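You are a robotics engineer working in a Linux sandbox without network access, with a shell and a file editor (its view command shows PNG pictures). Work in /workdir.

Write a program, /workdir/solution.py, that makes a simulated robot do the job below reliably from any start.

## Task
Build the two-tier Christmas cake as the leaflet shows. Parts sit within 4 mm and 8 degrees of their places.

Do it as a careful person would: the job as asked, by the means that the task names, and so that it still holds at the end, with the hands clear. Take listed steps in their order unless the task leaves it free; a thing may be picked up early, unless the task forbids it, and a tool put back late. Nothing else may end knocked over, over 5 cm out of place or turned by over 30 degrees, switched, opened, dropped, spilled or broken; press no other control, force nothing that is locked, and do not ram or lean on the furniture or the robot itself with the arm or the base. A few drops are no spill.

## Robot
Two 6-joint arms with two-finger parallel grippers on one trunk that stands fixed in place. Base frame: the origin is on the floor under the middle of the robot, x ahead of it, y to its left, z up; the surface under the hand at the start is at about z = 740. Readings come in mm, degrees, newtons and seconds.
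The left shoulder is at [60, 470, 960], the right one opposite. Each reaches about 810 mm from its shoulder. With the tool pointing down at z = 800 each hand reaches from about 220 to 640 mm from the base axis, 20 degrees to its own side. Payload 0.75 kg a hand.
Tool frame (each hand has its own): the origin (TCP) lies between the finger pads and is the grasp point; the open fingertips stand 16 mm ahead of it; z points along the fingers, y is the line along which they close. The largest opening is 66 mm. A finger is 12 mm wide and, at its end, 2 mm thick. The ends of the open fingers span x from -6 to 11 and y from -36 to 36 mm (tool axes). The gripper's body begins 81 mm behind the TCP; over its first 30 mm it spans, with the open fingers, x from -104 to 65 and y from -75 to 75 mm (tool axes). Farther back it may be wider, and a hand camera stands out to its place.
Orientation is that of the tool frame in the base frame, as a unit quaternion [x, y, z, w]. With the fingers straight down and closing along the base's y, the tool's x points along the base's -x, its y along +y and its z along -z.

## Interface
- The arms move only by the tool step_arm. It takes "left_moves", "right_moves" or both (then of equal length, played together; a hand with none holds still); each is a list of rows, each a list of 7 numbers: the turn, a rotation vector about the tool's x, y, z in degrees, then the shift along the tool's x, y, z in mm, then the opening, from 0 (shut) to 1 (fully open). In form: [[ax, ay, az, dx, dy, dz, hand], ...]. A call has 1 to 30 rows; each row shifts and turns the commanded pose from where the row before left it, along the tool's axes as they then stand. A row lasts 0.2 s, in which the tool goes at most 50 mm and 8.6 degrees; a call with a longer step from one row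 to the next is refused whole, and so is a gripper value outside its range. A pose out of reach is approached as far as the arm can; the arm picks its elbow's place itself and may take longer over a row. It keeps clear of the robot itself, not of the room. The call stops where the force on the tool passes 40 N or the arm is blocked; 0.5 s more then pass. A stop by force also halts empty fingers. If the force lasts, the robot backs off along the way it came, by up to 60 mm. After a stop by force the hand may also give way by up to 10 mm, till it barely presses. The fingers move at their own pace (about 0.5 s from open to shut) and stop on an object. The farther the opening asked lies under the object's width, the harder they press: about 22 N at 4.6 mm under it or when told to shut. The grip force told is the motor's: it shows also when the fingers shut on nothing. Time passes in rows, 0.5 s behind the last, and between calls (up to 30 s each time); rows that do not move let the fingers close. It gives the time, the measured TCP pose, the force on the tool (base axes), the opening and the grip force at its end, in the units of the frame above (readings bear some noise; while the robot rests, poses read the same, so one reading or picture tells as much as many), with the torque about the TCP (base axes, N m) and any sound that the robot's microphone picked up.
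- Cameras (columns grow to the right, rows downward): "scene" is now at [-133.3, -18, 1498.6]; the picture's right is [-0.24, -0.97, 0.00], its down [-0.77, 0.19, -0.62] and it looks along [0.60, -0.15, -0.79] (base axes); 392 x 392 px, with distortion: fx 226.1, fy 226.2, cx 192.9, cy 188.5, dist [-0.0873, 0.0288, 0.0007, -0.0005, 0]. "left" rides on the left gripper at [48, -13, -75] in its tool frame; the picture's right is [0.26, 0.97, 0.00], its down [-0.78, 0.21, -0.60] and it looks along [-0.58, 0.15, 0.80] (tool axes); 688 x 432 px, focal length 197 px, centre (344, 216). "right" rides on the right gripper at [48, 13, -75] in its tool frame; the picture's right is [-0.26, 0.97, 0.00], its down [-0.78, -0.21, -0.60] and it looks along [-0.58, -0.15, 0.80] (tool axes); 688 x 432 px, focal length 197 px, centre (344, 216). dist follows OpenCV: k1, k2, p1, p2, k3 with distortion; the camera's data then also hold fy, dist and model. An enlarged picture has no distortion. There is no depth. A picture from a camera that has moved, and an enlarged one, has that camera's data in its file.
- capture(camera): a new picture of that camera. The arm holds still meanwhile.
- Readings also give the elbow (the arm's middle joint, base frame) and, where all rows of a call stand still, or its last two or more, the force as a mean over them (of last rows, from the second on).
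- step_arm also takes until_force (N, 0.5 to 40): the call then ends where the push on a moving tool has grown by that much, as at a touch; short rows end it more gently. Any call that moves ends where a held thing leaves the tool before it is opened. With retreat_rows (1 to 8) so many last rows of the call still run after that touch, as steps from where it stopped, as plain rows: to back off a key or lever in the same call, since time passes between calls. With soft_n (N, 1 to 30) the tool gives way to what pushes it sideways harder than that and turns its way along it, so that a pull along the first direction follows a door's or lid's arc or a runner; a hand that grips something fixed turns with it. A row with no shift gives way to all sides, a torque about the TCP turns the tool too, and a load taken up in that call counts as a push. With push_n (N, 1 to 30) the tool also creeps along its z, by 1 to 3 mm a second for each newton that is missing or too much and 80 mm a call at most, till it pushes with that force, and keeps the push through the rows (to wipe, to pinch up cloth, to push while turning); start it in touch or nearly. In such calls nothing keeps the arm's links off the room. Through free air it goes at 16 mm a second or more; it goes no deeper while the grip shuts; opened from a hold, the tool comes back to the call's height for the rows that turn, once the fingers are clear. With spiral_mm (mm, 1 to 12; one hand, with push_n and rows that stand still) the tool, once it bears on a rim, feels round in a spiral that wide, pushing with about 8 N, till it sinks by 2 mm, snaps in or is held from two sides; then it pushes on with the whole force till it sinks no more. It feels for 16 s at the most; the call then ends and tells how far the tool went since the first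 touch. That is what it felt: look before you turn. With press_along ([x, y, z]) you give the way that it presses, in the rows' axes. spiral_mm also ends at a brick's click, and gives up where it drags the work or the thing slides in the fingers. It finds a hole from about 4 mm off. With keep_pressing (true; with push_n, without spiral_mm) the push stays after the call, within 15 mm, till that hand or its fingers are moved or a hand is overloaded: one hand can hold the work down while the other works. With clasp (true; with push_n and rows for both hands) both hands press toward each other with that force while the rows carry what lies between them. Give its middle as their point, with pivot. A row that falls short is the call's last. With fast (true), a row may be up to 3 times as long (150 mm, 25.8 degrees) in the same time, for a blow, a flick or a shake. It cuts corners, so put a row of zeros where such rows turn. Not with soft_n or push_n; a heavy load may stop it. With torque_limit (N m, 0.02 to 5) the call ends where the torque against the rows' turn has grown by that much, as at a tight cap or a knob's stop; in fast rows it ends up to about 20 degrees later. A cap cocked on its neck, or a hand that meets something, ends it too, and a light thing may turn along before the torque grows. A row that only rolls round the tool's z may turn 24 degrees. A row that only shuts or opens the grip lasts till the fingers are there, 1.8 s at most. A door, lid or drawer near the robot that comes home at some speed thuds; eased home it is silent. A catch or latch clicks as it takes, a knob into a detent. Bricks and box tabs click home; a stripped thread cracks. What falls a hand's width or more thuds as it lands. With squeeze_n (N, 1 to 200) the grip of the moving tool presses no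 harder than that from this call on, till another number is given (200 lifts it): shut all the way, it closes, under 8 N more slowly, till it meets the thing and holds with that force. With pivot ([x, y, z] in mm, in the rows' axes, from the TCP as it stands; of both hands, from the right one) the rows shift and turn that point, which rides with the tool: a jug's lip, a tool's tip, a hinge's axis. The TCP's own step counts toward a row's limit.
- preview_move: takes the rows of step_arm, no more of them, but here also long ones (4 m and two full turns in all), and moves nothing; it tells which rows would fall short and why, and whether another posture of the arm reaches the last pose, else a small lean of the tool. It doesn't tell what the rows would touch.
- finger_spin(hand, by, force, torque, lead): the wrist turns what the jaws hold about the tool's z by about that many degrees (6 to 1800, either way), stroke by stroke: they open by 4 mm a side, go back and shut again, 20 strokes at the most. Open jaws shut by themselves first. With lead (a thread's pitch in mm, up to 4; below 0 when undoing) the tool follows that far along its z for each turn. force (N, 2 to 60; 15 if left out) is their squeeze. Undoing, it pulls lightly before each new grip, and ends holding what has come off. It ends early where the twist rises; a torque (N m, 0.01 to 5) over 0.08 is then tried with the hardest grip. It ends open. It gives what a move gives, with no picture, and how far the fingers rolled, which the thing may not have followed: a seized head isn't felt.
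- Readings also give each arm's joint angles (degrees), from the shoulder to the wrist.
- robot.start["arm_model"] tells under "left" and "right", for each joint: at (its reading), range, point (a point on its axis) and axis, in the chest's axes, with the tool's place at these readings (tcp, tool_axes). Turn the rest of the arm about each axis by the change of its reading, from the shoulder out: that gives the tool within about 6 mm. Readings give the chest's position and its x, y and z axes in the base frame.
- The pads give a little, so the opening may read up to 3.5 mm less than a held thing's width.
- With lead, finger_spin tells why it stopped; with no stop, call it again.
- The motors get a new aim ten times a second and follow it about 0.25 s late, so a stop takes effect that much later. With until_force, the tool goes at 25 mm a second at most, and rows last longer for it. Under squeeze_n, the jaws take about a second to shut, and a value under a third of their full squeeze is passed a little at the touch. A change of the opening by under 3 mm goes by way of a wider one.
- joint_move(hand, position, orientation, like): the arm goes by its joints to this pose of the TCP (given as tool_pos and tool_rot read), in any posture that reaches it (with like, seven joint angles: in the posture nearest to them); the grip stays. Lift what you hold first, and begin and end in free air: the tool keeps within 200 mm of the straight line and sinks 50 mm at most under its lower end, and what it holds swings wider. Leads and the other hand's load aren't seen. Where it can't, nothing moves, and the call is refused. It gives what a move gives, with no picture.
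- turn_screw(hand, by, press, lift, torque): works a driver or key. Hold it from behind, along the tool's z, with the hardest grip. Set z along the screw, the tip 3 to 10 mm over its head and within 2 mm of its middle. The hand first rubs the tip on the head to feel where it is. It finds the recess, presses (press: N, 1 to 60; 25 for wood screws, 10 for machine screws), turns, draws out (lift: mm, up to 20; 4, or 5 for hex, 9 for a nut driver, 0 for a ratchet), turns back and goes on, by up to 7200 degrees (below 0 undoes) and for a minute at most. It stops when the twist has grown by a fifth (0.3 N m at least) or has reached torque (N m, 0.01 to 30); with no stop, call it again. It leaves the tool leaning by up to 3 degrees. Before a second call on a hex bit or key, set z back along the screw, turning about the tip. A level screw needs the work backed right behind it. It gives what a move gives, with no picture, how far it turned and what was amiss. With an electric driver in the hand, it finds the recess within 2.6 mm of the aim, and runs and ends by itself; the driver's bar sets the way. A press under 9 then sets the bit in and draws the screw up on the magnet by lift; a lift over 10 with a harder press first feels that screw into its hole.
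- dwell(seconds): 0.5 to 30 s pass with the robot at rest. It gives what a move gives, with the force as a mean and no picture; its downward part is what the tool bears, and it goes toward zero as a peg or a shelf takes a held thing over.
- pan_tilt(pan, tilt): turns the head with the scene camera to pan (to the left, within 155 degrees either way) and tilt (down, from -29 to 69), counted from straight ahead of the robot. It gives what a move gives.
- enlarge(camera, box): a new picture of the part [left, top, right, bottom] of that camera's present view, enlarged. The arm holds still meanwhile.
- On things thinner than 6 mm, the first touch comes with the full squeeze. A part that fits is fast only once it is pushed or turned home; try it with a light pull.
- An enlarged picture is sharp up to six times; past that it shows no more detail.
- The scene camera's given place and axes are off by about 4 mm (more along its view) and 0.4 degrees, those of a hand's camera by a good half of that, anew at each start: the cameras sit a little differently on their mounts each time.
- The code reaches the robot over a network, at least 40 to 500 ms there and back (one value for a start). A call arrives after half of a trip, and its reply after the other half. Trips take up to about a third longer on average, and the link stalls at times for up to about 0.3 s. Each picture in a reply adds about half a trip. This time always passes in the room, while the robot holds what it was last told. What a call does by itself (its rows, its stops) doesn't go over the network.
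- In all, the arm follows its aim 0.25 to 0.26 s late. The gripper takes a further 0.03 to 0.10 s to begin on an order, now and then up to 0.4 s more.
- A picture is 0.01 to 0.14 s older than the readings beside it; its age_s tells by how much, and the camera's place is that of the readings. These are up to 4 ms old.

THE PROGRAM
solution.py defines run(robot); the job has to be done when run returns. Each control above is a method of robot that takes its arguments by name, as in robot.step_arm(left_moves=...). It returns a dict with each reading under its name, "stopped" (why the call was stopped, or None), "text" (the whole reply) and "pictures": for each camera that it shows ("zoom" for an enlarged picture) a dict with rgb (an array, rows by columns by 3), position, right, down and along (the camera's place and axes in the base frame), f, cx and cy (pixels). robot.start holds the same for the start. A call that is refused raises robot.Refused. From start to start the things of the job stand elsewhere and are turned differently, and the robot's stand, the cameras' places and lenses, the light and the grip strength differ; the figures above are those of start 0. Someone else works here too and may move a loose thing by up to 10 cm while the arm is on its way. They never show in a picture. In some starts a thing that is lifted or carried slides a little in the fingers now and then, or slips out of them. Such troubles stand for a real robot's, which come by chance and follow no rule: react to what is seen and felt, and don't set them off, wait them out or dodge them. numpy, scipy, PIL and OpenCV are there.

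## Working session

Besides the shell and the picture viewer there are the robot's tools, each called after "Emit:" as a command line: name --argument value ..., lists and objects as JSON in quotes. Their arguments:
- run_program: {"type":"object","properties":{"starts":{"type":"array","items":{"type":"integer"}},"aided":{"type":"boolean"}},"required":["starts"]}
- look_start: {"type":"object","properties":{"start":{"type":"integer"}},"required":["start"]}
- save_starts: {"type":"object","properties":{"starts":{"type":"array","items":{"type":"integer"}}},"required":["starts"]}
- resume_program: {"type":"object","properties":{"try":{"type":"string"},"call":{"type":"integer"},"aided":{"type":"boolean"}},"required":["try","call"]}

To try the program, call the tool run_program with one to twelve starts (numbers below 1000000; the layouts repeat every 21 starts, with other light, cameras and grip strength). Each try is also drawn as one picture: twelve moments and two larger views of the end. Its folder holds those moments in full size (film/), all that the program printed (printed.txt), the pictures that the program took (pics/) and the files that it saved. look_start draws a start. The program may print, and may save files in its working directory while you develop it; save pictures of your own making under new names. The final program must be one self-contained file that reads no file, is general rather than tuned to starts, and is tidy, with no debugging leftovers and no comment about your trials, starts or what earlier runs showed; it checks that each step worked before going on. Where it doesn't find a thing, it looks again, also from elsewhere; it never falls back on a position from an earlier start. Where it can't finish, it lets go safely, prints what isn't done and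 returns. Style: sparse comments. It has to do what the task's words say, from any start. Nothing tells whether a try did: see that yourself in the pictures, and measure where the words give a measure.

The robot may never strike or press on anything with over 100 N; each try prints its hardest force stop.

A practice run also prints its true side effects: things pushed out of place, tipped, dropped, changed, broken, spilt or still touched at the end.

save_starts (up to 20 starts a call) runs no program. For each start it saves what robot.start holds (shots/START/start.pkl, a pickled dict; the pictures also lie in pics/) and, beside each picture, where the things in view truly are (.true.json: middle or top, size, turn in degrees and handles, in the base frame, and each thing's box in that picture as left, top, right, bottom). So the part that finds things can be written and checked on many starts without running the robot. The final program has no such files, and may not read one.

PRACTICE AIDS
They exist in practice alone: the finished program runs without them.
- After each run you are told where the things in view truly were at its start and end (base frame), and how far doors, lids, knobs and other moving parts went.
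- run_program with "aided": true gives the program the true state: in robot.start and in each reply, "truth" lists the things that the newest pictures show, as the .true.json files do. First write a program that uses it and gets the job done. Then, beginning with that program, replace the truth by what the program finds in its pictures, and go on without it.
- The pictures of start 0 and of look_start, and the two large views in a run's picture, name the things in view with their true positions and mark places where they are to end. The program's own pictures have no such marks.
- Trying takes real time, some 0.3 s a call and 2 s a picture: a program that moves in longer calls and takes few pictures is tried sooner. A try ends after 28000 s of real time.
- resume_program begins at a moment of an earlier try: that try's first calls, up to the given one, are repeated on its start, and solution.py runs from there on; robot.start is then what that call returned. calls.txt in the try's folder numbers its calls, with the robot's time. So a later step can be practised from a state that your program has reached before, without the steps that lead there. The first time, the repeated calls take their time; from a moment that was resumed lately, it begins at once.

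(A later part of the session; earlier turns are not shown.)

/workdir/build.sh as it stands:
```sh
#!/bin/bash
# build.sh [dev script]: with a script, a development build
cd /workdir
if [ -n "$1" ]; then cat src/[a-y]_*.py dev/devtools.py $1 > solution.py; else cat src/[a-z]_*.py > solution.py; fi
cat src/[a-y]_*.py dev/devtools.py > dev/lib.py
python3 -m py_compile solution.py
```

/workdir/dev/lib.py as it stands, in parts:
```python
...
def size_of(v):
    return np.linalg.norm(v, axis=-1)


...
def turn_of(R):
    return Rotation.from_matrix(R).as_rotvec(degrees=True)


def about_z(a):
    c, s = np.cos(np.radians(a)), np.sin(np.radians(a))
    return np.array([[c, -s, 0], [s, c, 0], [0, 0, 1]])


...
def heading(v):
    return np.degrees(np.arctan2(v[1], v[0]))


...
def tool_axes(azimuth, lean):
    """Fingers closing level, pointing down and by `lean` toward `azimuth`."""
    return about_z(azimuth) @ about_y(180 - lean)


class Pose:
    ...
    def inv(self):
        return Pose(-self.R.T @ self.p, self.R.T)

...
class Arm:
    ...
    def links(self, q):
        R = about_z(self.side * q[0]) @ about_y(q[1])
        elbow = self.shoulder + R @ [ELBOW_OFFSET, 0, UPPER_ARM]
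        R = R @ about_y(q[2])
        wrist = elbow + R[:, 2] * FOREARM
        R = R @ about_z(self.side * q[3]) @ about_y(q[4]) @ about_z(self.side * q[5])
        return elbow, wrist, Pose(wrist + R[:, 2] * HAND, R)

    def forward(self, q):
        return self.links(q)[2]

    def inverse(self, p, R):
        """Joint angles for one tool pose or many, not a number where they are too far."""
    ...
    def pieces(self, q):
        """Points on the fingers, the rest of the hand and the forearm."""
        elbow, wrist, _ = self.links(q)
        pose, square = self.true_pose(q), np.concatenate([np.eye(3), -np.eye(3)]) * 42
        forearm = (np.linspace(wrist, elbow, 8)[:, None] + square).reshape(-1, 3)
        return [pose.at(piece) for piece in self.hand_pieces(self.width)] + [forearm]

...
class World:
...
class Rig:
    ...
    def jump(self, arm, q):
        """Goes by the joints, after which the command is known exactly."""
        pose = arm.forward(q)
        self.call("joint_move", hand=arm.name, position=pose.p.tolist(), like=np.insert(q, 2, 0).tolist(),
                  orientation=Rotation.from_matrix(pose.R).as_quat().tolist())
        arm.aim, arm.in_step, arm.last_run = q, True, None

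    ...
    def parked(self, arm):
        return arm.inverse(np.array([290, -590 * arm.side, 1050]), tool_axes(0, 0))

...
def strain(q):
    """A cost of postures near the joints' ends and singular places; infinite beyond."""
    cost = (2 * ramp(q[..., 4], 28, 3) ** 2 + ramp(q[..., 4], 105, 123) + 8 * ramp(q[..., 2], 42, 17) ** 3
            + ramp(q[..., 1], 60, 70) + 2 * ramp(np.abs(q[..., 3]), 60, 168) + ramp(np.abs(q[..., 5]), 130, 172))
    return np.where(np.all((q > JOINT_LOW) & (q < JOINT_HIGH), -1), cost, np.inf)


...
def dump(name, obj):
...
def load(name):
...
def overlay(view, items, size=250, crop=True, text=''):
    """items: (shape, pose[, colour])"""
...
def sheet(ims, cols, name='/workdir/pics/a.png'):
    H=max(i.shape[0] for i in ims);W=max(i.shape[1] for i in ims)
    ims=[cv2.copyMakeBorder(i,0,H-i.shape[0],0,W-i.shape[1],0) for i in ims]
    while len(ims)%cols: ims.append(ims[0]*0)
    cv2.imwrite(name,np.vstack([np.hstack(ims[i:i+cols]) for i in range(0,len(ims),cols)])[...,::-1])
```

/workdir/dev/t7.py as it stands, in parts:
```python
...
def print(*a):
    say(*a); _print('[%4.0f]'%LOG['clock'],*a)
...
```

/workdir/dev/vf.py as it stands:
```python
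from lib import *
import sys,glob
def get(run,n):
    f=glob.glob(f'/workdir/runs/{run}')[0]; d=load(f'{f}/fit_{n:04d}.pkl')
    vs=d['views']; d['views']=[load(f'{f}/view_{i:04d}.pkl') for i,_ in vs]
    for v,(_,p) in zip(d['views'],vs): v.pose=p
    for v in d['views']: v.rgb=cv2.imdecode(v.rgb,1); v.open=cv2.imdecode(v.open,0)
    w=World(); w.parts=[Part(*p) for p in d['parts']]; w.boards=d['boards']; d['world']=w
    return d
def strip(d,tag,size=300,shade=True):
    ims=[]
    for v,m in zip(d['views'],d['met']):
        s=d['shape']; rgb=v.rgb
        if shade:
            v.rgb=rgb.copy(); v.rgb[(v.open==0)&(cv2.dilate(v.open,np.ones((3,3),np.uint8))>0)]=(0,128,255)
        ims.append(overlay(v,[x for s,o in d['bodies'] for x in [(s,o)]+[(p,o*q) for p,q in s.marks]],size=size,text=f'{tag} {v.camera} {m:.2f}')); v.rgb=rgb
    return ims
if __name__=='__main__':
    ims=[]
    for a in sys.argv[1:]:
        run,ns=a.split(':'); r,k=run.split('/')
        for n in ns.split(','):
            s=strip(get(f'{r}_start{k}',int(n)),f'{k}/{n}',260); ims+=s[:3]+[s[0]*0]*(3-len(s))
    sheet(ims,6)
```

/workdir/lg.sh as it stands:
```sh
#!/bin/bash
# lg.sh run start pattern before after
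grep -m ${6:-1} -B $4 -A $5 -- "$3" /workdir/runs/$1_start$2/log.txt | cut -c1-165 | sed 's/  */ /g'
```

```bash
cd /workdir; L(){ ./lg.sh 018 $1 "$2" $3 $4 $5| grep -v " st [0-9]" | grep -v CHECKP| cut -c1-140; echo; }; L 1 "trying" 44 0 1; L 0 "not home" 14 3; L 0 "pillar is not where" 5 0
```

```text
[ 204] glide right miss [-0.5 0.4 -1.4] force [-4.2 -1.3 -2.4] q2 58 q4 70
[ 204] fit 64 dowel (held) [ 584.8 -149.3 820.1] d [-0.4 0.3 0.3] rot [ 0.1 0.1 -0. ] tilt 0.1 met [0.83 0.95 0.97]
[ 207] glide right miss [0.3 0.6 1.2] force [ 2.5 0.7 -0.7] q2 59 q4 69
[ 207] fit 68 dowel (held) [ 587.9 -150.3 810.9] d [ 1.2 -1.1 2. ] rot [-0.5 -0.5 -0. ] tilt 1.0 met [0.91 0.92 0.94]
[ 210] fit 72 dowel (held) [ 588.8 -150.8 827. ] d [ 1. -0. -2.2] rot [ 0.2 -0. 0. ] tilt 1.2 met [0.86 0.97 0.98]
[ 211] glide right miss [-0.1 0.6 1.4] force [ 1.5 0.3 -0.9] q2 58 q4 71
[ 213] glide right miss [-0.1 1. 1.9] force [5.6 2.4 0.7] q2 58 q4 71
[ 213] fit 76 dowel (held) [ 585.6 -148.3 822.6] d [-0.7 0.2 0.1] rot [-0.1 -0. -0. ] tilt 0.3 met [0.83 0.91 0.92]
[ 216] glide right miss [ 1. -0.4 -2.2] force [-7.1 -2.2 -1.7] q2 58 q4 70
[ 216] fit 80 dowel (held) [ 588.2 -149.8 805. ] d [ 2.2 1.6 -0.2] rot [ 0.7 -0.9 0. ] tilt 0.9 met [0.86 0.95 0.98]
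[ 218] fit 84 dowel (held) [ 588. -149.6 828.1] d [ 0.3 -0.6 0.3] rot [-0.1 0.1 0. ] tilt 0.5 met [0.85 0.97 0.98]
[ 220] glide right miss [ 0. 1. -1.7] force [-7.4 -2.5 -2.9] q2 57 q4 71
[ 222] glide right miss [ 0.3 0.3 -0.7] force [10.3 2.9 0. ] q2 57 q4 71
[ 222] fit 88 dowel (held) [ 585.2 -149.4 821.8] d [-1. 0.3 2.2] rot [-0.1 0.1 -0. ] tilt 0.1 met [0.87 0.86 0.95]
[ 224] glide right miss [0.4 0.1 0.4] force [-3.8 -1.2 -1.7] q2 58 q4 70
[ 224] fit 92 dowel (held) [ 587.8 -150.3 808. ] d [ 1.1 -0.7 0. ] rot [-0.3 -0.7 -0. ] tilt 0.9 met [0.9 0.84 0.97]
[ 227] fit 96 dowel (held) [ 588.1 -150.2 826.8] d [ 0.5 -0.4 -2.6] rot [-0.1 0.4 0. ] tilt 0.8 met [0.87 0.99 0.97]
[ 227] trying again: the dowel does not go on

[ 470] fit 120 dowel (held) [ 437. -203.9 806.8] d [-0.4 -1.2 0.2] rot [-0.5 0.1 -0. ] tilt 0.8 met [0.96 0.97 0.29]
[ 476] glide right miss [ 1.8 -0.9 -0. ] force [-5.6 -0.7 -0.6] q2 94 q4 76
[ 476] fit 124 dowel (held) [ 437.9 -204.2 755. ] d [ 0.4 -0.8 -0.5] rot [-0.3 -0.1 0. ] tilt 0.3 met [0.96 0.96 0.15]
[ 482] set_grip right 18 -> 17.4
[ 484] fit 128 dowel [ 438.1 -206.6 756.5] d [ 0.3 -2.4 1.5] rot [-1.6 -1. 0. ] tilt 2.1 met [0.85 0.76 0.5 ]
[ 484] trying again: the dowel is not home
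[ 484] take dowel tilt 2 right h105 lean45 az123 c0.0 at [ 438. -207. 756.]
[ 503] set_grip right 26 -> 25.9

[ 720] confirm pillar off tilt 0.2
[ 720] take pillar tilt 0 right h20 lean45 az-0 c0.0 at [471. 3. 758.]
[ 734] set_grip right 41 -> 40.7
[ 743] fit 200 pillar [471.2 4.1 758.4] d [0.3 1.5 0. ] rot [-0. 0. -0.] tilt 0.2 met [0.12 nan]
[ 743] trying again: a pillar is not where it was
```

```bash
cd /workdir; grep " st " runs/018_start1/log.txt | head -12 | cut -c1-120; grep confirm runs/018_start*/log.txt | cut -d: -f2 | cut -c8-70 | tr -s ' ' | paste - - - | head -24; cd dev;  cat > v17.py <<'E'
from vf import *
import sys
ims=[]
for a in sys.argv[1:]:
    run,ns=a.split(':'); r,k=run.split('/')
    for n in ns.split(','):
        d=get(f'{r}_start{k}',int(n))
        for v,m in zip(d['views'],d['met']):
            ims.append(overlay(v,[x for s,o in d['bodies'] for x in [(s,o)]+[(p,o*q) for p,q in s.marks]],size=430,crop=False,text=f'{k}/{n} {v.camera} {m:.2f}'))
sheet(ims,3)
E
python3 v17.py 018/1:61,62,63
```

```text
[ 116]    st 4 ['s'] d [-0.1  0.3 -0. ] yaw 0.0 met [0.76]
[ 116]    st 5 ['l'] d [-0.2  0.  -0.2] yaw -0.0 met [nan]
[ 116]    st 6 ['r'] d [ 0.5 -0.1 -0.6] yaw 0.0 met [0.93]
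[ 119]    st 8 ['s'] d [-0. -0. -0.] yaw -0.0 met [0.73]
[ 119]    st 9 ['l'] d [-0.2 -0.2 -0.1] yaw -0.0 met [1.]
[ 119]    st 10 ['r'] d [ 0.4 -0.1 -0.5] yaw -0.0 met [0.91]
[ 122]    st 12 ['s'] d [0. 0. 0.] yaw -0.0 met [0.73]
[ 122]    st 13 ['l'] d [-0.1 -0.1 -0.1] yaw -0.0 met [0.94]
[ 122]    st 14 ['r'] d [ 0.4 -0.2 -0.6] yaw 0.0 met [0.9]
[ 125]    st 16 ['s'] d [ 0.3 -0.  -0. ] yaw -0.0 met [0.72]
[ 125]    st 17 ['l'] d [-0.5 -0.2 -0.4] yaw -0.0 met [0.88]
[ 125]    st 18 ['r'] d [ 0.3 -0.2 -0.5] yaw 0.0 met [0.89]
 confirm dowel off [0.4 0.2 0. ] tilt 0.2	 confirm dowel off [-2.5 -1.5 1.1] tilt 0.1	 confirm dowel off [0.8 1.1 0.7] tilt 0.3
 confirm dowel off [ 0.2 -1. 0.5] tilt 0.1	 confirm pillar off [ 0.8 -0.8 0.3] tilt 1.8	 confirm pillar off tilt 0.2
 confirm pillar off [-0.6 -0.8 0.3] tilt 0.1	 confirm pillar off [-0.3 -1.5 0. ] tilt 1.5	 confirm pillar off tilt 0.1
 confirm pillar off [-0.9 -0.2 0.4] tilt 0.7	 confirm tier plate off [0.7 0.4 0.9] tilt 0.0	 confirm small cake off [1. 0.6 1.1] tilt 0.8
 confirm fir off tilt 1.1	 confirm fir off [-0.2 -0.7 1. ] tilt 1.9	 confirm fir off tilt 0.9
 confirm fir off [1.4 0.3 2.9] tilt 1.4	 confirm fir off [-0.1 -0.8 1.6] tilt 1.1	 confirm fir off tilt 0.8
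 confirm fir off [-1.4 1.7 1.6] tilt 0.2	 confirm dowel off [-0.3 0.3 0.6] tilt 0.0	 confirm dowel off [-0.6 -0.5 0.3] tilt 0.2
 confirm dowel off [-0.6 0.1 0.6] tilt 0.3	 confirm dowel off [-0.4 0. 0.3] tilt 0.2	 confirm dowel off [-0.5 -0.6 0.6] tilt 0.2
 confirm dowel off [0.6 0.3 0.3] tilt 0.1	 confirm dowel off [-0.2 -0.2 0.3] tilt 0.2	 confirm dowel off [-0.6 0.6 0.5] tilt 0.6
 confirm pillar off [ 2.3 -0.5 0.5] tilt 2.4	 confirm pillar off tilt 1.1	 confirm dowel off [-0. 0.4 0.6] tilt 0.1
 confirm dowel off [-0.5 -0.1 0.6] tilt 0.1	 confirm dowel off [-0.7 -0.2 1. ] tilt 0.1	 confirm dowel off [-0.1 -0.2 0.4] tilt 0.2
 confirm pillar off [ 1.3 -2.4 0.6] tilt 1.8	 confirm pillar off [-0. 0.2 0.1] tilt 0.3	 confirm pillar off [ 0.8 -0.9 1. ] tilt 2.5
 confirm pillar off [-0. 0.1 0.5] tilt 0.5	 confirm tier plate off [1. 0.5 1.3] tilt 0.4	 confirm small cake off [ 1. -0.5 1.4] tilt 1.1
 confirm fir off [ 0. -0.1 1.4] tilt 1.2	 confirm fir off [0.9 0.1 1.1] tilt 0.8	 confirm fir off [0.1 0.1 2.3] tilt 0.6
 confirm fir off tilt 0.5	 confirm fir off [ 2.3 -0.4 1.4] tilt 0.4	 confirm dowel off [-0.4 0.7 0.3] tilt 0.7
 confirm dowel off [-1.2 1. 0.4] tilt 0.7	 confirm dowel off [0.1 0.2 0.3] tilt 0.7	 confirm dowel off [-0.3 0.4 0.6] tilt 0.6
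 confirm pillar off [0. 0.9 0.3] tilt 0.5	 confirm pillar off [0. 0.1 0.2] tilt 0.2	 confirm pillar off tilt 0.2
 confirm pillar off [ 0.3 -1. 0.6] tilt 1.5		
```

View /workdir/pics/a.png

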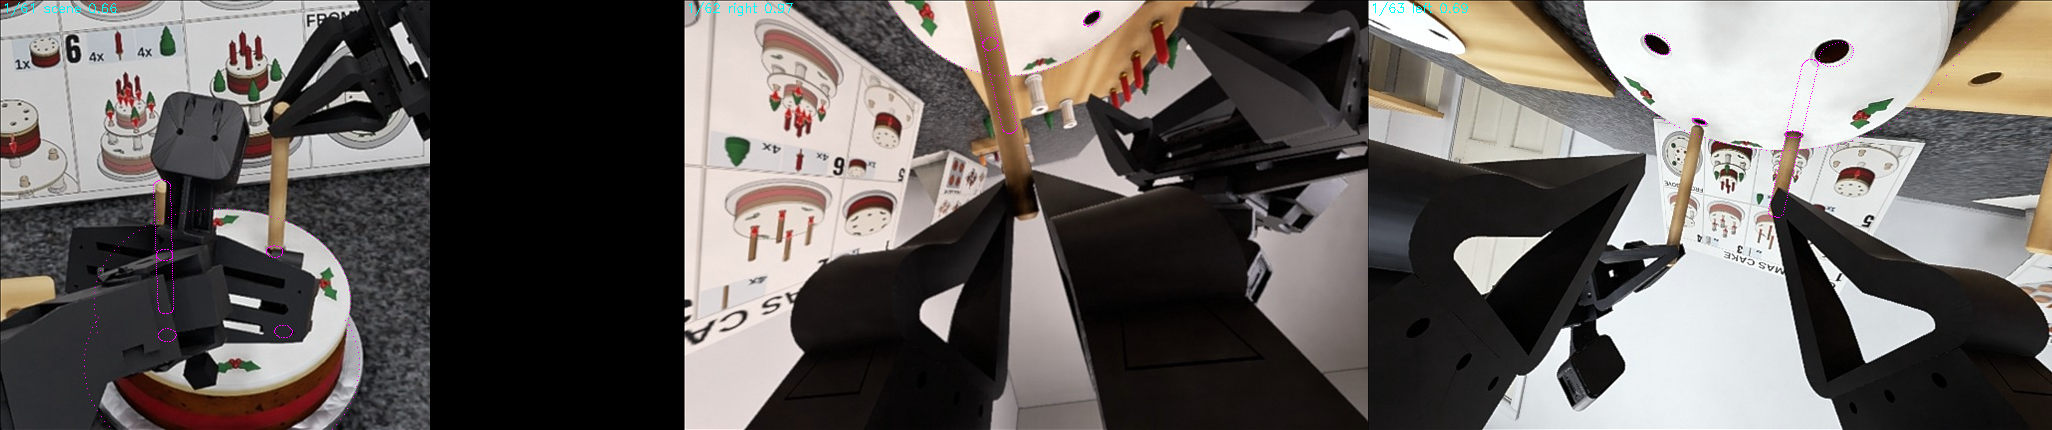

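```bash
cd /workdir; awk '/confirm/{f=1} f' runs/018_start1/log.txt | grep " st " | head -36 | cut -c8-70 | tr -s ' ' | paste - - - ; cd dev; python3 - <<'E'
from vf import *
for n in (4,16,37,41,45,61,93):
    try:
        d=load(f'/workdir/runs/018_start1/fit_{n:04d}.pkl'); print(n,d['shape'].name,d['out'].p,heading(d['out'].R[:,0]),[o.p for s,o in d['bodies'][1:]])
    except Exception as e: print(e)
E
```

```text
 st 45 ['s'] d [-0.3 1.8 -0. ] yaw -0.7 met [0.67]	 st 46 ['r'] d [-0.1 -1.1 -1.3] yaw 0.1 met [0.87]	 st 47 ['l'] d [ 0.8 -1.7 0.4] yaw 0.3 met [0.81]
 st 49 ['s'] d [0.5 0.6 0. ] yaw -0.4 met [0.67]	 st 50 ['r'] d [-1. -1.4 -1.6] yaw 0.1 met [0.96]	 st 51 ['l'] d [ 0.4 -2.2 0.6] yaw 0.5 met [0.81]
 st 53 ['s'] d [-0. 0.1 -0. ] yaw -0.5 met [0.69]	 st 54 ['r'] d [-1.1 -1.5 -1.2] yaw 0.2 met [0.86]	 st 55 ['l'] d [ 0.1 -1.9 1. ] yaw 0.5 met [0.76]
 st 57 ['s'] d [0.1 0.1 0. ] yaw -0.3 met [0.64]	 st 58 ['r'] d [-1.6 -1.5 -1.2] yaw 0.2 met [0.91]	 st 59 ['l'] d [-0.2 -1.8 1.3] yaw 0.5 met [0.74]
 st 61 ['s'] d [ 0. 0. -0.] yaw -0.2 met [0.66]	 st 62 ['r'] d [-1.4 -1.7 -1.5] yaw 0.2 met [0.97]	 st 63 ['l'] d [-0.8 -1.5 1.6] yaw 0.4 met [0.69]
 st 65 ['s'] d [-0. -0. -0.] yaw 0.2 met [0.58]	 st 66 ['r'] d [-1.3 -1.3 -1.3] yaw 0.2 met [0.96]	 st 67 ['l'] d [-0.8 -1.6 1.6] yaw 0.4 met [0.7]
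 st 69 ['s'] d [ 0.3 -0.1 0. ] yaw 0.0 met [0.65]	 st 70 ['r'] d [-2.1 -1.4 -1.7] yaw 0.2 met [0.85]	 st 71 ['l'] d [-0.5 -1.7 1.3] yaw 0.6 met [0.77]
 st 73 ['s'] d [-0.2 0.1 -0. ] yaw -0.1 met [0.64]	 st 74 ['r'] d [-1.4 -1.6 -1.4] yaw 0.2 met [0.92]	 st 75 ['l'] d [-0.5 -1.7 1.3] yaw 0.5 met [0.73]
 st 77 ['s'] d [-0.1 -0.1 -0. ] yaw 0.0 met [0.62]	 st 78 ['r'] d [-1.7 -1.3 -1.1] yaw 0.2 met [0.84]	 st 79 ['l'] d [-0.6 -1.6 1.6] yaw 0.4 met [0.68]
 st 81 ['s'] d [0.1 0.1 0. ] yaw 0.1 met [0.65]	 st 82 ['r'] d [-2.1 -1.3 -1.9] yaw 0.2 met [0.81]	 st 83 ['l'] d [-0.4 -1.8 1.2] yaw 0.5 met [0.74]
 st 85 ['s'] d [-0.1 0. -0. ] yaw -0.1 met [0.65]	 st 86 ['r'] d [-1.4 -1.6 -1.4] yaw 0.2 met [0.91]	 st 87 ['l'] d [-0.3 -1.7 1.6] yaw 0.5 met [0.71]
 st 89 ['s'] d [-0. -0.1 0. ] yaw 0.2 met [0.62]	 st 90 ['r'] d [-1. -1.1 -1.3] yaw 0.1 met [0.96]	 st 91 ['l'] d [-0. -1.9 1.5] yaw 0.5 met [0.73]
4 large cake [ 547.36 -107.57  739.94] 42.56515801000055 []
16 large cake [ 547.69 -107.61  739.94] 42.519933022853806 []
37 large cake [ 547.71 -108.1   739.99] 42.61604179311453 []
41 dowel [601.74  49.86 743.12] -0.0001145099350841734 []
45 large cake [ 547.15 -105.84  739.92] 41.83599536274116 [array([590.12, -66.84, 756.55])]
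61 large cake [ 547.68 -105.08  739.92] 40.409567906450334 [array([591.61, -67.16, 756.55])]
93 large cake [ 547.63 -105.04  739.92] 40.76332171048508 [array([591.33, -66.85, 756.53])]
```

```bash
cd /workdir; cat > dev/t8.py <<'E'


def run(robot):
    rig=Rig(robot,World())
    for arm in rig.arms: rig.jump(arm,rig.parked(arm))
    out=[]; rng=np.random.default_rng(1)
    while len(out)<260:
        arm=rig.arms[len(out)%4==0 and 0 or int(len(out)%4>0)]
        y=rng.uniform(-330,120)*arm.side; z=rng.uniform(750,1050); az=rng.uniform(-60,70)*arm.side; lean=rng.uniform(0,90)
        R=tool_axes(az,lean)@about_z(rng.choice([0,0,0,90,-90]))
        poses=[Pose([430-12*i,y,z],R) for i in range(28)]
        qs=[arm.inverse(p.p,p.R) for p in poses]
        if not np.isfinite(strain(qs[0])) or not np.isfinite(strain(qs[14])): continue
        rows=[]; before=arm.forward(arm.aim)
        for p in poses:
            s=before.inv()*p; rows.append([*map(float,turn_of(s.R)),*map(float,s.p),1.0]); before=p
        try: r=robot.preview_move(**{arm.name+'_moves':rows}); t=r['text']
        except robot.Refused as e: t='REFUSED '+str(e)
        out.append((arm.name,np.array(qs),t))
        if len(out)<4: print(arm.name,y,z,az,lean,t[:700])
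    pickle.dump(out,open('probe.pkl','wb'))
E
./build.sh dev/t8.py
```

```text
(no output)
```

Emit:
run_program --starts '[0]'

```text
start 0: the program ran to its end; ended at 121 s after 262 calls; force stops 0; side effects: none; picture: runs/019_start0/film.png
truly, at the start (base frame, mm): large iced cake middle [486.0, -165.0, 778.0], turned -93.0 degrees; cake dowel middle [550.0, 158.0, 807.0], turned -90.0 degrees; cake pillar middle [633.0, 94.0, 765.0], turned -99.0 degrees; sugar fir middle [269.0, 214.0, 762.0], turned 161.0 degrees; cake candle middle [338.0, 158.0, 776.0], turned -90.0 degrees; cake dowel middle [550.0, 106.0, 807.0], turned -90.0 degrees; cake pillar middle [359.0, 238.0, 752.0], turned -10.0 degrees; sugar fir middle [511.0, 239.0, 748.0], turned 45.0 degrees; cake candle middle [338.0, 106.0, 776.0], turned -90.0 degrees; cake dowel middle [550.0, 54.0, 807.0], turned -90.0 degrees; cake pillar middle [620.0, 178.0, 765.0], turned 33.0 degrees; sugar fir middle [598.0, 224.0, 762.0], turned -168.0 degrees; cake candle middle [340.0, 56.0, 776.0], turned -90.0 degrees; cake dowel middle [550.0, 2.0, 807.0], turned -90.0 degrees; cake pillar middle [491.0, 95.0, 783.0], turned -172.0 degrees; sugar fir middle [557.0, 215.0, 762.0], turned -169.0 degrees
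truly, at the end (base frame, mm): large iced cake middle [486.0, -165.0, 778.0], turned -93.0 degrees; cake dowel middle [550.0, 158.0, 807.0], turned -90.0 degrees; cake pillar middle [633.0, 94.0, 765.0], turned -99.0 degrees; sugar fir middle [269.0, 214.0, 762.0], turned 161.0 degrees; cake candle middle [338.0, 158.0, 776.0], turned -90.0 degrees; cake dowel middle [550.0, 106.0, 807.0], turned -90.0 degrees; cake pillar middle [359.0, 238.0, 752.0], turned -10.0 degrees; sugar fir middle [511.0, 239.0, 748.0], turned 45.0 degrees; cake candle middle [338.0, 106.0, 776.0], turned -90.0 degrees; cake dowel middle [550.0, 54.0, 807.0], turned -90.0 degrees; cake pillar middle [620.0, 178.0, 765.0], turned 33.0 degrees; sugar fir middle [598.0, 224.0, 762.0], turned -168.0 degrees; cake candle middle [340.0, 56.0, 776.0], turned -90.0 degrees; cake dowel middle [550.0, 2.0, 807.0], turned -90.0 degrees; cake pillar middle [491.0, 95.0, 783.0], turned -172.0 degrees; sugar fir middle [557.0, 215.0, 762.0], turned -169.0 degrees
left 99.68026888488447 1035.1391088977807 41.259250346447615 85.37845024235195 left hand would fall short: row 21, 22, 23, 24, 25, 26, 27, 28 (row 21: joint 5 at its end (1 is at the shoulder); short by 12.0 mm and 0.0 degrees; no clear posture reaches the last pose from here; it does with the tool turned by [-1.0, -1.0, -15.0] degrees about the base axes)
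right -139.50309796234095 998.3107781461325 -6.804112272009036 49.46343189057536 every row is in reach
right -317.59839904061926 976.053932602442 9.958630718506171 29.675854484918293 every row is in reach
```

```bash
cd /workdir/dev; cat > pr.py <<'E'
from lib import *
import re,collections
st=pickle.load(open('../shots/0/start.pkl','rb')); A={n:Arm(n,st) for n in('left','right')}
out=pickle.load(open('../runs/019_start0/probe.pkl','rb'))
C=collections.Counter(); B=[]
for n,qs,t in out:
    m=re.search(r'\(row (\d+): ([^;]*)',t); C[m[2] if m else t[:30]]+=1
    if m and 'meet' in m[2]:
        i=int(m[1])-1; q=qs[i]; a=A[n]
        e,w,p=a.links(q); B.append((n,m[2][-12:],i,p.p*[1,a.side,1],w*[1,a.side,1],e*[1,a.side,1],[pc[:,0].min() for pc in a.pieces(q)],q))
print(C)
for b in sorted(B,key=lambda b:b[4][1]): print(b[0][0],b[1],b[2],'tool',b[3].round(),'wrist',b[4].round(),'elbow',b[5].round(),'minx',np.round(b[6][2:]))
E
python3 pr.py | cut -c1-150 | tr -s ' '
```

```text
Counter({'every row is in reach': 134, "the arm would meet the robot's body": 81, 'joint 6 at its end (1 is at the shoulder)': 28, 'joint 4, 6 at its 
r robot's body 18 tool [ 214. -323. 841.] wrist [ 174. -354. 1034.] elbow [ 40. -490. 1265.] minx [117. 202. 107. 116. -2.]
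r robot's body 20 tool [ 190. -321. 831.] wrist [ 182. -320. 1030.] elbow [ 65. -464. 1266.] minx [142. 126. 215. 138. 23.]
r robot's body 18 tool [ 214. -220. 838.] wrist [ 168. -317. 1006.] elbow [ 79. -443. 1264.] minx [112. 150. 176. 112. 37.]
r robot's body 16 tool [ 238. -320. 785.] wrist [ 210. -313. 983.] elbow [ 120. -407. 1253.] minx [145. 189. 206. 160. 78.]
r robot's body 18 tool [ 214. -315. 804.] wrist [ 202. -310. 1003.] elbow [ 99. -426. 1260.] minx [151. 153. 230. 152. 57.]
r robot's body 15 tool [ 250. -262. 810.] wrist [ 176. -295. 993.] elbow [ 99. -412. 1258.] minx [136. 214. 145. 117. 57.]
l robot's body 18 tool [ 214. -238. 829.] wrist [ 147. -290. 1009.] elbow [ 77. -434. 1263.] minx [113. 127. 181. 86. 35.]
r robot's body 13 tool [ 274. -286. 863.] wrist [ 77. -284. 897.] elbow [ 78. -277. 1197.] minx [158. 181. 138. 36. 35.]
r robot's body 13 tool [ 274. -293. 815.] wrist [ 142. -279. 964.] elbow [ 102. -371. 1247.] minx [178. 172. 208. 88. 60.]
r robot's body 17 tool [ 226. -283. 768.] wrist [ 200. -274. 966.] elbow [ 130. -371. 1241.] minx [159. 158. 234. 149. 88.]
l robot's body 14 tool [ 262. -202. 782.] wrist [ 179. -262. 954.] elbow [ 127. -353. 1235.] minx [156. 170. 218. 117. 85.]
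l robot's body 23 tool [ 154. -328. 863.] wrist [ -6. -256. 958.] elbow [ 24. -353. 1240.] minx [ 28. 58. 53. -65. -48.]
r robot's body 21 tool [ 178. -232. 847.] wrist [ 62. -254. 1008.] elbow [ 61. -415. 1261.] minx [ 83. 75. 124. 6. 19.]
l robot's body 13 tool [ 274. -241. 823.] wrist [ 128. -252. 959.] elbow [ 97. -353. 1240.] minx [175. 167. 198. 75. 55.]
l robot's body 15 tool [ 250. -281. 811.] wrist [ 163. -244. 987.] elbow [ 102. -377. 1248.] minx [134. 169. 188. 103. 60.]
r robot's body 14 tool [ 262. -192. 762.] wrist [ 206. -239. 947.] elbow [ 143. -338. 1223.] minx [159. 245. 144. 145. 101.]
r robot's body 11 tool [ 298. -315. 764.] wrist [ 165. -238. 892.] elbow [ 145. -284. 1187.] minx [177. 207. 217. 103. 103.]
r robot's body 17 tool [ 226. -235. 791.] wrist [ 226. -236. 991.] elbow [ 130. -371. 1241.] minx [145. 180. 220. 177. 88.]
r robot's body 16 tool [ 238. -241. 781.] wrist [ 196. -235. 976.] elbow [ 123. -360. 1239.] minx [140. 187. 195. 146. 81.]
r robot's body 16 tool [ 238. -251. 771.] wrist [ 224. -234. 970.] elbow [ 141. -354. 1232.] minx [154. 195. 235. 170. 99.]
l robot's body 14 tool [ 262. -165. 883.] wrist [ 74. -224. 912.] elbow [ 70. -287. 1205.] minx [137. 162. 133. 24. 28.]
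r robot's body 19 tool [ 202. -194. 854.] wrist [ 145. -224. 1043.] elbow [ 78. -418. 1261.] minx [ 97. 151. 162. 86. 36.]
l robot's body 14 tool [ 262. -271. 866.] wrist [ 74. -217. 905.] elbow [ 70. -279. 1199.] minx [138. 167. 136. 23. 28.]
l robot's body 21 tool [ 178. -211. 851.] wrist [ 116. -214. 1041.] elbow [ 72. -414. 1260.] minx [114. 93. 168. 69. 30.]
l robot's body 12 tool [ 286. -292. 844.] wrist [ 122. -209. 921.] elbow [ 101. -296. 1208.] minx [162. 177. 183. 63. 59.]
r robot's body 19 tool [ 202. -220. 815.] wrist [ 165. -208. 1011.] elbow [ 97. -377. 1249.] minx [132. 130. 203. 113. 55.]
r robot's body 15 tool [ 250. -306. 809.] wrist [ 168. -203. 959.] elbow [ 117. -330. 1226.] minx [137. 188. 195. 107. 75.]
l robot's body 21 tool [ 178. -197. 851.] wrist [ 88. -192. 1029.] elbow [ 68. -389. 1255.] minx [102. 86. 147. 38. 26.]
l robot's body 19 tool [202. -78. 846.] wrist [ 159. -183. 1009.] elbow [ 98. -361. 1243.] minx [102. 142. 164. 105. 56.]
r robot's body 13 tool [ 274. -140. 782.] wrist [ 170. -183. 947.] elbow [ 121. -311. 1214.] minx [171. 174. 223. 110. 79.]
l robot's body 18 tool [ 214. -177. 783.] wrist [ 180. -176. 980.] elbow [ 116. -332. 1227.] minx [164. 139. 225. 137. 74.]
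r robot's body 17 tool [ 226. -165. 768.] wrist [ 213. -171. 966.] elbow [ 137. -320. 1216.] minx [161. 154. 241. 162. 95.]
r robot's body 17 tool [ 226. -174. 785.] wrist [ 210. -165. 984.] elbow [ 130. -329. 1222.] minx [155. 167. 235. 158. 88.]
r robot's body 19 tool [ 202. -127. 852.] wrist [ 189. -158. 1049.] elbow [ 102. -367. 1245.] minx [114. 150. 188. 137. 60.]
r robot's body 11 tool [ 298. -318. 795.] wrist [ 190. -156. 837.] elbow [ 158. -232. 1125.] minx [176. 244. 211. 135. 116.]
r robot's body 15 tool [ 250. -282. 827.] wrist [ 155. -152. 945.] elbow [ 112. -295. 1205.] minx [131. 188. 181. 95. 70.]
r robot's body 17 tool [226. -86. 814.] wrist [ 163. -142. 995.] elbow [ 105. -325. 1226.] minx [124. 142. 193. 102. 63.]
l robot's body 5 tool [ 370. -211. 756.] wrist [ 196. -139. 823.] elbow [ 162. -223. 1109.] minx [242. 274. 255. 140. 120.]
r robot's body 14 tool [ 262. -119. 776.] wrist [ 170. -139. 952.] elbow [ 118. -294. 1204.] minx [174. 165. 225. 114. 76.]
r robot's body 12 tool [ 286. -151. 813.] wrist [ 106. -136. 898.] elbow [ 90. -254. 1174.] minx [157. 190. 158. 55. 48.]
r robot's body 19 tool [ 202. -243. 860.] wrist [ 135. -136. 1014.] elbow [ 90. -336. 1233.] minx [112. 113. 177. 77. 48.]
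r robot's body 19 tool [ 202. -214. 841.] wrist [ 96. -133. 990.] elbow [ 76. -318. 1225.] minx [ 86. 121. 138. 33. 34.]
l robot's body 14 tool [262. -90. 768.] wrist [ 189. -115. 952.] elbow [ 128. -284. 1193.] minx [175. 171. 237. 133. 86.]
r robot's body 11 tool [298. -17. 789.] wrist [146. -96. 892.] elbow [ 113. -239. 1153.] minx [172. 192. 202. 85. 71.]
r robot's body 12 tool [ 286. -139. 811.] wrist [162. -93. 961.] elbow [ 112. -277. 1192.] minx [160. 193. 200. 101. 70.]
r robot's body 14 tool [262. 25. 807.] wrist [157. -87. 935.] elbow [ 113. -260. 1176.] minx [141. 172. 191. 95. 71.]
r robot's body 13 tool [274. -38. 861.] wrist [ 82. -82. 890.] elbow [ 73. -231. 1150.] minx [152. 174. 144. 34. 31.]
r robot's body 9 tool [322. -33. 766.] wrist [162. -78. 877.] elbow [ 124. -227. 1135.] minx [204. 212. 227. 105. 82.]
r robot's body 14 tool [262. 39. 821.] wrist [141. -78. 927.] elbow [ 105. -252. 1170.] minx [136. 168. 179. 79. 63.]
r robot's body 11 tool [298. -70. 775.] wrist [145. -69. 904.] elbow [ 110. -236. 1150.] minx [201. 192. 217. 95. 68.]
r robot's body 5 tool [370. 8. 793.] wrist [187. -49. 848.] elbow [ 139. -208. 1098.] minx [246. 271. 251. 134. 97.]
r robot's body 8 tool [334. 90. 799.] wrist [206. -47. 867.] elbow [ 147. -217. 1108.] minx [226. 301. 175. 148. 105.]
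r robot's body 15 tool [250. 59. 794.] wrist [173. -40. 949.] elbow [ 119. -246. 1160.] minx [138. 169. 198. 112. 77.]
r robot's body 14 tool [262. -90. 797.] wrist [150. -40. 955.] elbow [ 106. -249. 1166.] minx [154. 171. 203. 89. 64.]
l robot's body 13 tool [274. -35. 762.] wrist [217. -37. 953.] elbow [ 141. -247. 1154.] minx [171. 227. 212. 168. 99.]
r robot's body 12 tool [ 286. -169. 814.] wrist [171. -27. 895.] elbow [ 123. -218. 1121.] minx [161. 221. 201. 112. 81.]
r robot's body 12 tool [286. -31. 798.] wrist [159. -25. 952.] elbow [ 111. -240. 1156.] minx [160. 208. 186. 106. 69.]
l robot's body 14 tool [262. -97. 826.] wrist [ 93. -25. 905.] elbow [ 79. -219. 1133.] minx [135. 165. 152. 35. 37.]
l robot's body 16 tool [238. -60. 828.] wrist [ 159. -22. 1007.] elbow [ 106. -262. 1180.] minx [125. 158. 183. 99. 64.]
l robot's body 18 tool [214. -11. 842.] wrist [ 135. -21. 1025.] elbow [ 94. -269. 1188.] minx [101. 161. 132. 82. 52.]
r robot's body 8 tool [334. -1. 767.] wrist [169. -19. 879.] elbow [ 123. -209. 1106.] minx [225. 225. 240. 116. 81.]
r robot's body 17 tool [226. -19. 804.] wrist [ 224. -19. 1003.] elbow [ 138. -256. 1165.] minx [146. 233. 188. 181. 96.]
r robot's body 16 tool [ 238. -149. 833.] wrist [139. -16. 944.] elbow [ 101. -233. 1149.] minx [117. 175. 166. 79. 59.]
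l robot's body 13 tool [274. -6. 790.] wrist [168. -11. 959.] elbow [ 115. -236. 1150.] minx [192. 176. 231. 117. 73.]
l robot's body 8 tool [334. 112. 843.] wrist [174. -5. 866.] elbow [ 126. -201. 1089.] minx [225. 285. 175. 121. 84.]
r robot's body 13 tool [ 274. -157. 821.] wrist [168. -3. 891.] elbow [ 121. -208. 1106.] minx [152. 216. 192. 111. 79.]
r robot's body 19 tool [202. -3. 860.] wrist [ 93. 0. 1027.] elbow [ 75. -257. 1179.] minx [ 81. 131. 112. 41. 33.]
r robot's body 15 tool [ 250. -137. 820.] wrist [165. 1. 937.] elbow [ 115. -223. 1131.] minx [134. 195. 185. 106. 73.]
l robot's body 18 tool [214. -7. 833.] wrist [ 203. 3. 1032.] elbow [ 126. -254. 1167.] minx [135. 166. 218. 149. 84.]
l robot's body 20 tool [190. 40. 851.] wrist [ 132. 7. 1039.] elbow [ 92. -257. 1177.] minx [ 99. 104. 169. 73. 50.]
r robot's body 26 tool [118. 100. 870.] wrist [ 37. 13. 1031.] elbow [ 50. -251. 1173.] minx [ 12. 99. -21. -24. -5.]
r robot's body 15 tool [250. 51. 787.] wrist [203. 18. 978.] elbow [ 131. -228. 1134.] minx [149. 233. 142. 144. 89.]
r robot's body 19 tool [202. 35. 853.] wrist [ 143. 23. 1043.] elbow [ 97. -247. 1166.] minx [ 96. 166. 149. 90. 55.]
r robot's body 8 tool [334. 67. 812.] wrist [151. 25. 880.] elbow [ 111. -194. 1082.] minx [213. 227. 217. 98. 69.]
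r robot's body 15 tool [ 250. -118. 832.] wrist [163. 28. 938.] elbow [ 114. -211. 1113.] minx [160. 154. 215. 106. 72.]
r robot's body 13 tool [274. 8. 790.] wrist [152. 33. 945.] elbow [ 107. -210. 1115.] minx [175. 175. 214. 95. 65.]
l robot's body 13 tool [274. -59. 763.] wrist [202. 37. 922.] elbow [ 135. -203. 1089.] minx [164. 215. 225. 141. 93.]
r robot's body 17 tool [226. -54. 825.] wrist [133. 45. 971.] elbow [ 97. -212. 1121.] minx [110. 157. 165. 71. 55.]
r robot's body 10 tool [310. -58. 782.] wrist [172. 53. 874.] elbow [ 121. -184. 1051.] minx [181. 228. 216. 111. 79.]
r robot's body 16 tool [238. -86. 878.] wrist [ 95. 53. 889.] elbow [ 79. -185. 1070.] minx [110. 173. 128. 42. 37.]
r robot's body 15 tool [250. 41. 799.] wrist [157. 60. 975.] elbow [ 108. -205. 1106.] minx [163. 158. 213. 102. 66.]
```

```bash
cd /workdir/dev; cat > pr2.py <<'E'
from lib import *
import re
from scipy.optimize import minimize
st=pickle.load(open('../shots/0/start.pkl','rb')); A={n:Arm(n,st) for n in('left','right')}
out=pickle.load(open('../runs/019_start0/probe.pkl','rb'))
ok=[];bad=[]
for n,qs,t in out:
    m=re.search(r'\(row (\d+): ([^;]*)',t); i=int(m[1])-1 if m else 28
    def pts(q):
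        e,w,p=A[n].links(q); return p
    ok+=[pts(q) for q in qs[max(0,i-4):i] if np.isfinite(q).all()]
    if m and 'meet' in m[2]: bad.append(pts(qs[i]))
def arr(L): return np.array([p.p for p in L]),np.array([p.axis for p in L])
O,B=arr(ok),arr(bad)
def clear(x,S):
    X,Z=x[:2]; best=1e9
    for d,r in zip(x[2::2],x[3::2]):
        c=S[0]-d*S[1]; u=np.c_[c[:,0]-X,c[:,2]-Z]; best=np.minimum(best,size_of(np.maximum(u,0))+np.minimum(u.max(1),0)-r)
    return best
def loss(x): return (np.maximum(-clear(x,O),0)**2).sum()+(np.maximum(clear(x,B),0)**2).sum()
for x0 in ([130,800,100,100,200,70],[100,780,0,60,100,110,200,70]):
    r=minimize(loss,x0,method='Powell'); print(r.x.round(),r.fun); print(np.sort(clear(r.x,O))[:8],np.sort(clear(r.x,B))[[0,1,2,-4,-3,-2,-1]])
E
python3 pr2.py
```

```text
[163. 814.  55.  81. 161.  66.] 4880.010146088647
[-22.54 -12.61 -12.59 -11.35 -10.59 -10.59 -10.59 -10.59] [-33.34 -24.49 -20.99  14.36  15.89  17.29  19.22]
[168. 812.  15.  58.  75.  77. 168.  61.] 2410.147627004367
[-16.76 -13.47 -11.01 -10.66  -9.84  -9.54  -7.81  -7.43] [-24.47 -21.86 -21.34  11.75  12.24  12.81  13.06]
```

```bash
cd /workdir/dev; cat > pr3.py <<'E'
from lib import *
import re
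from scipy.optimize import minimize
st=pickle.load(open('../shots/0/start.pkl','rb')); A={n:Arm(n,st) for n in('left','right')}
out=pickle.load(open('../runs/019_start0/probe.pkl','rb'))
ok=[];bad=[]
for n,qs,t in out:
    m=re.search(r'\(row (\d+): ([^;]*)',t); i=int(m[1])-1 if m else 28
    pts=lambda q: A[n].pieces(q)
    ok+=[pts(q) for q in qs[max(0,i-2):i] if np.isfinite(q).all()]
    if m and 'meet' in m[2]: bad.append(pts(qs[i]))
for name,sel in (('all',range(7)),('hand',range(6)),('nofinger',(2,3,4,5)),('rail wrist',(0,1,2,5))):
    O,B=(np.array([np.concatenate([p[k] for k in sel]) for p in L]) for L in (ok,bad))
    def clear(x,S):
        u=S[...,[0,2]]-x[:2]; return (size_of(np.maximum(u,0))+np.minimum(u.max(-1),0)).min(1)-x[2]
    def loss(x): return (np.maximum(-clear(x,O),0)**2).sum()+(np.maximum(clear(x,B),0)**2).sum()
    r=minimize(loss,[160,810,25],method='Powell'); print(name,r.x.round(),r.fun); print(np.sort(clear(r.x,O))[:8],np.sort(clear(r.x,B))[[0,1,2,-6,-5,-4,-3,-2,-1]])
E
python3 pr3.py
```

```text
all [172. 842.  -4.] 1846.5593664305725
[-21.25 -16.14 -16.09 -10.13  -9.25  -5.83  -5.83  -4.09] [-28.9  -28.09 -16.14   5.61   5.76   6.43   6.98   7.95  12.87]
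hand [172. 842.  -4.] 1966.7341563153188
[-21.35 -16.63 -16.2  -10.24  -9.35  -6.32  -6.32  -4.2 ] [-29.39 -28.2  -16.63   5.94   6.88   7.34   7.85   8.01  12.38]
nofinger [137. 845.  22.] 19888.003816606724
[-27.69 -27.69 -25.23 -23.14 -23.14 -21.58 -21.58 -19.21] [-33.84 -24.62 -23.73  31.03  31.51  32.25  32.45  39.53  45.92]
rail wrist [180. 860. -13.] 4852.584559529045
[-20.7  -19.81 -14.66 -14.11 -14.11 -10.42  -9.28  -9.28] [-31.81 -26.66 -24.42   8.71  14.11  19.86  20.81  21.1   25.43]
```

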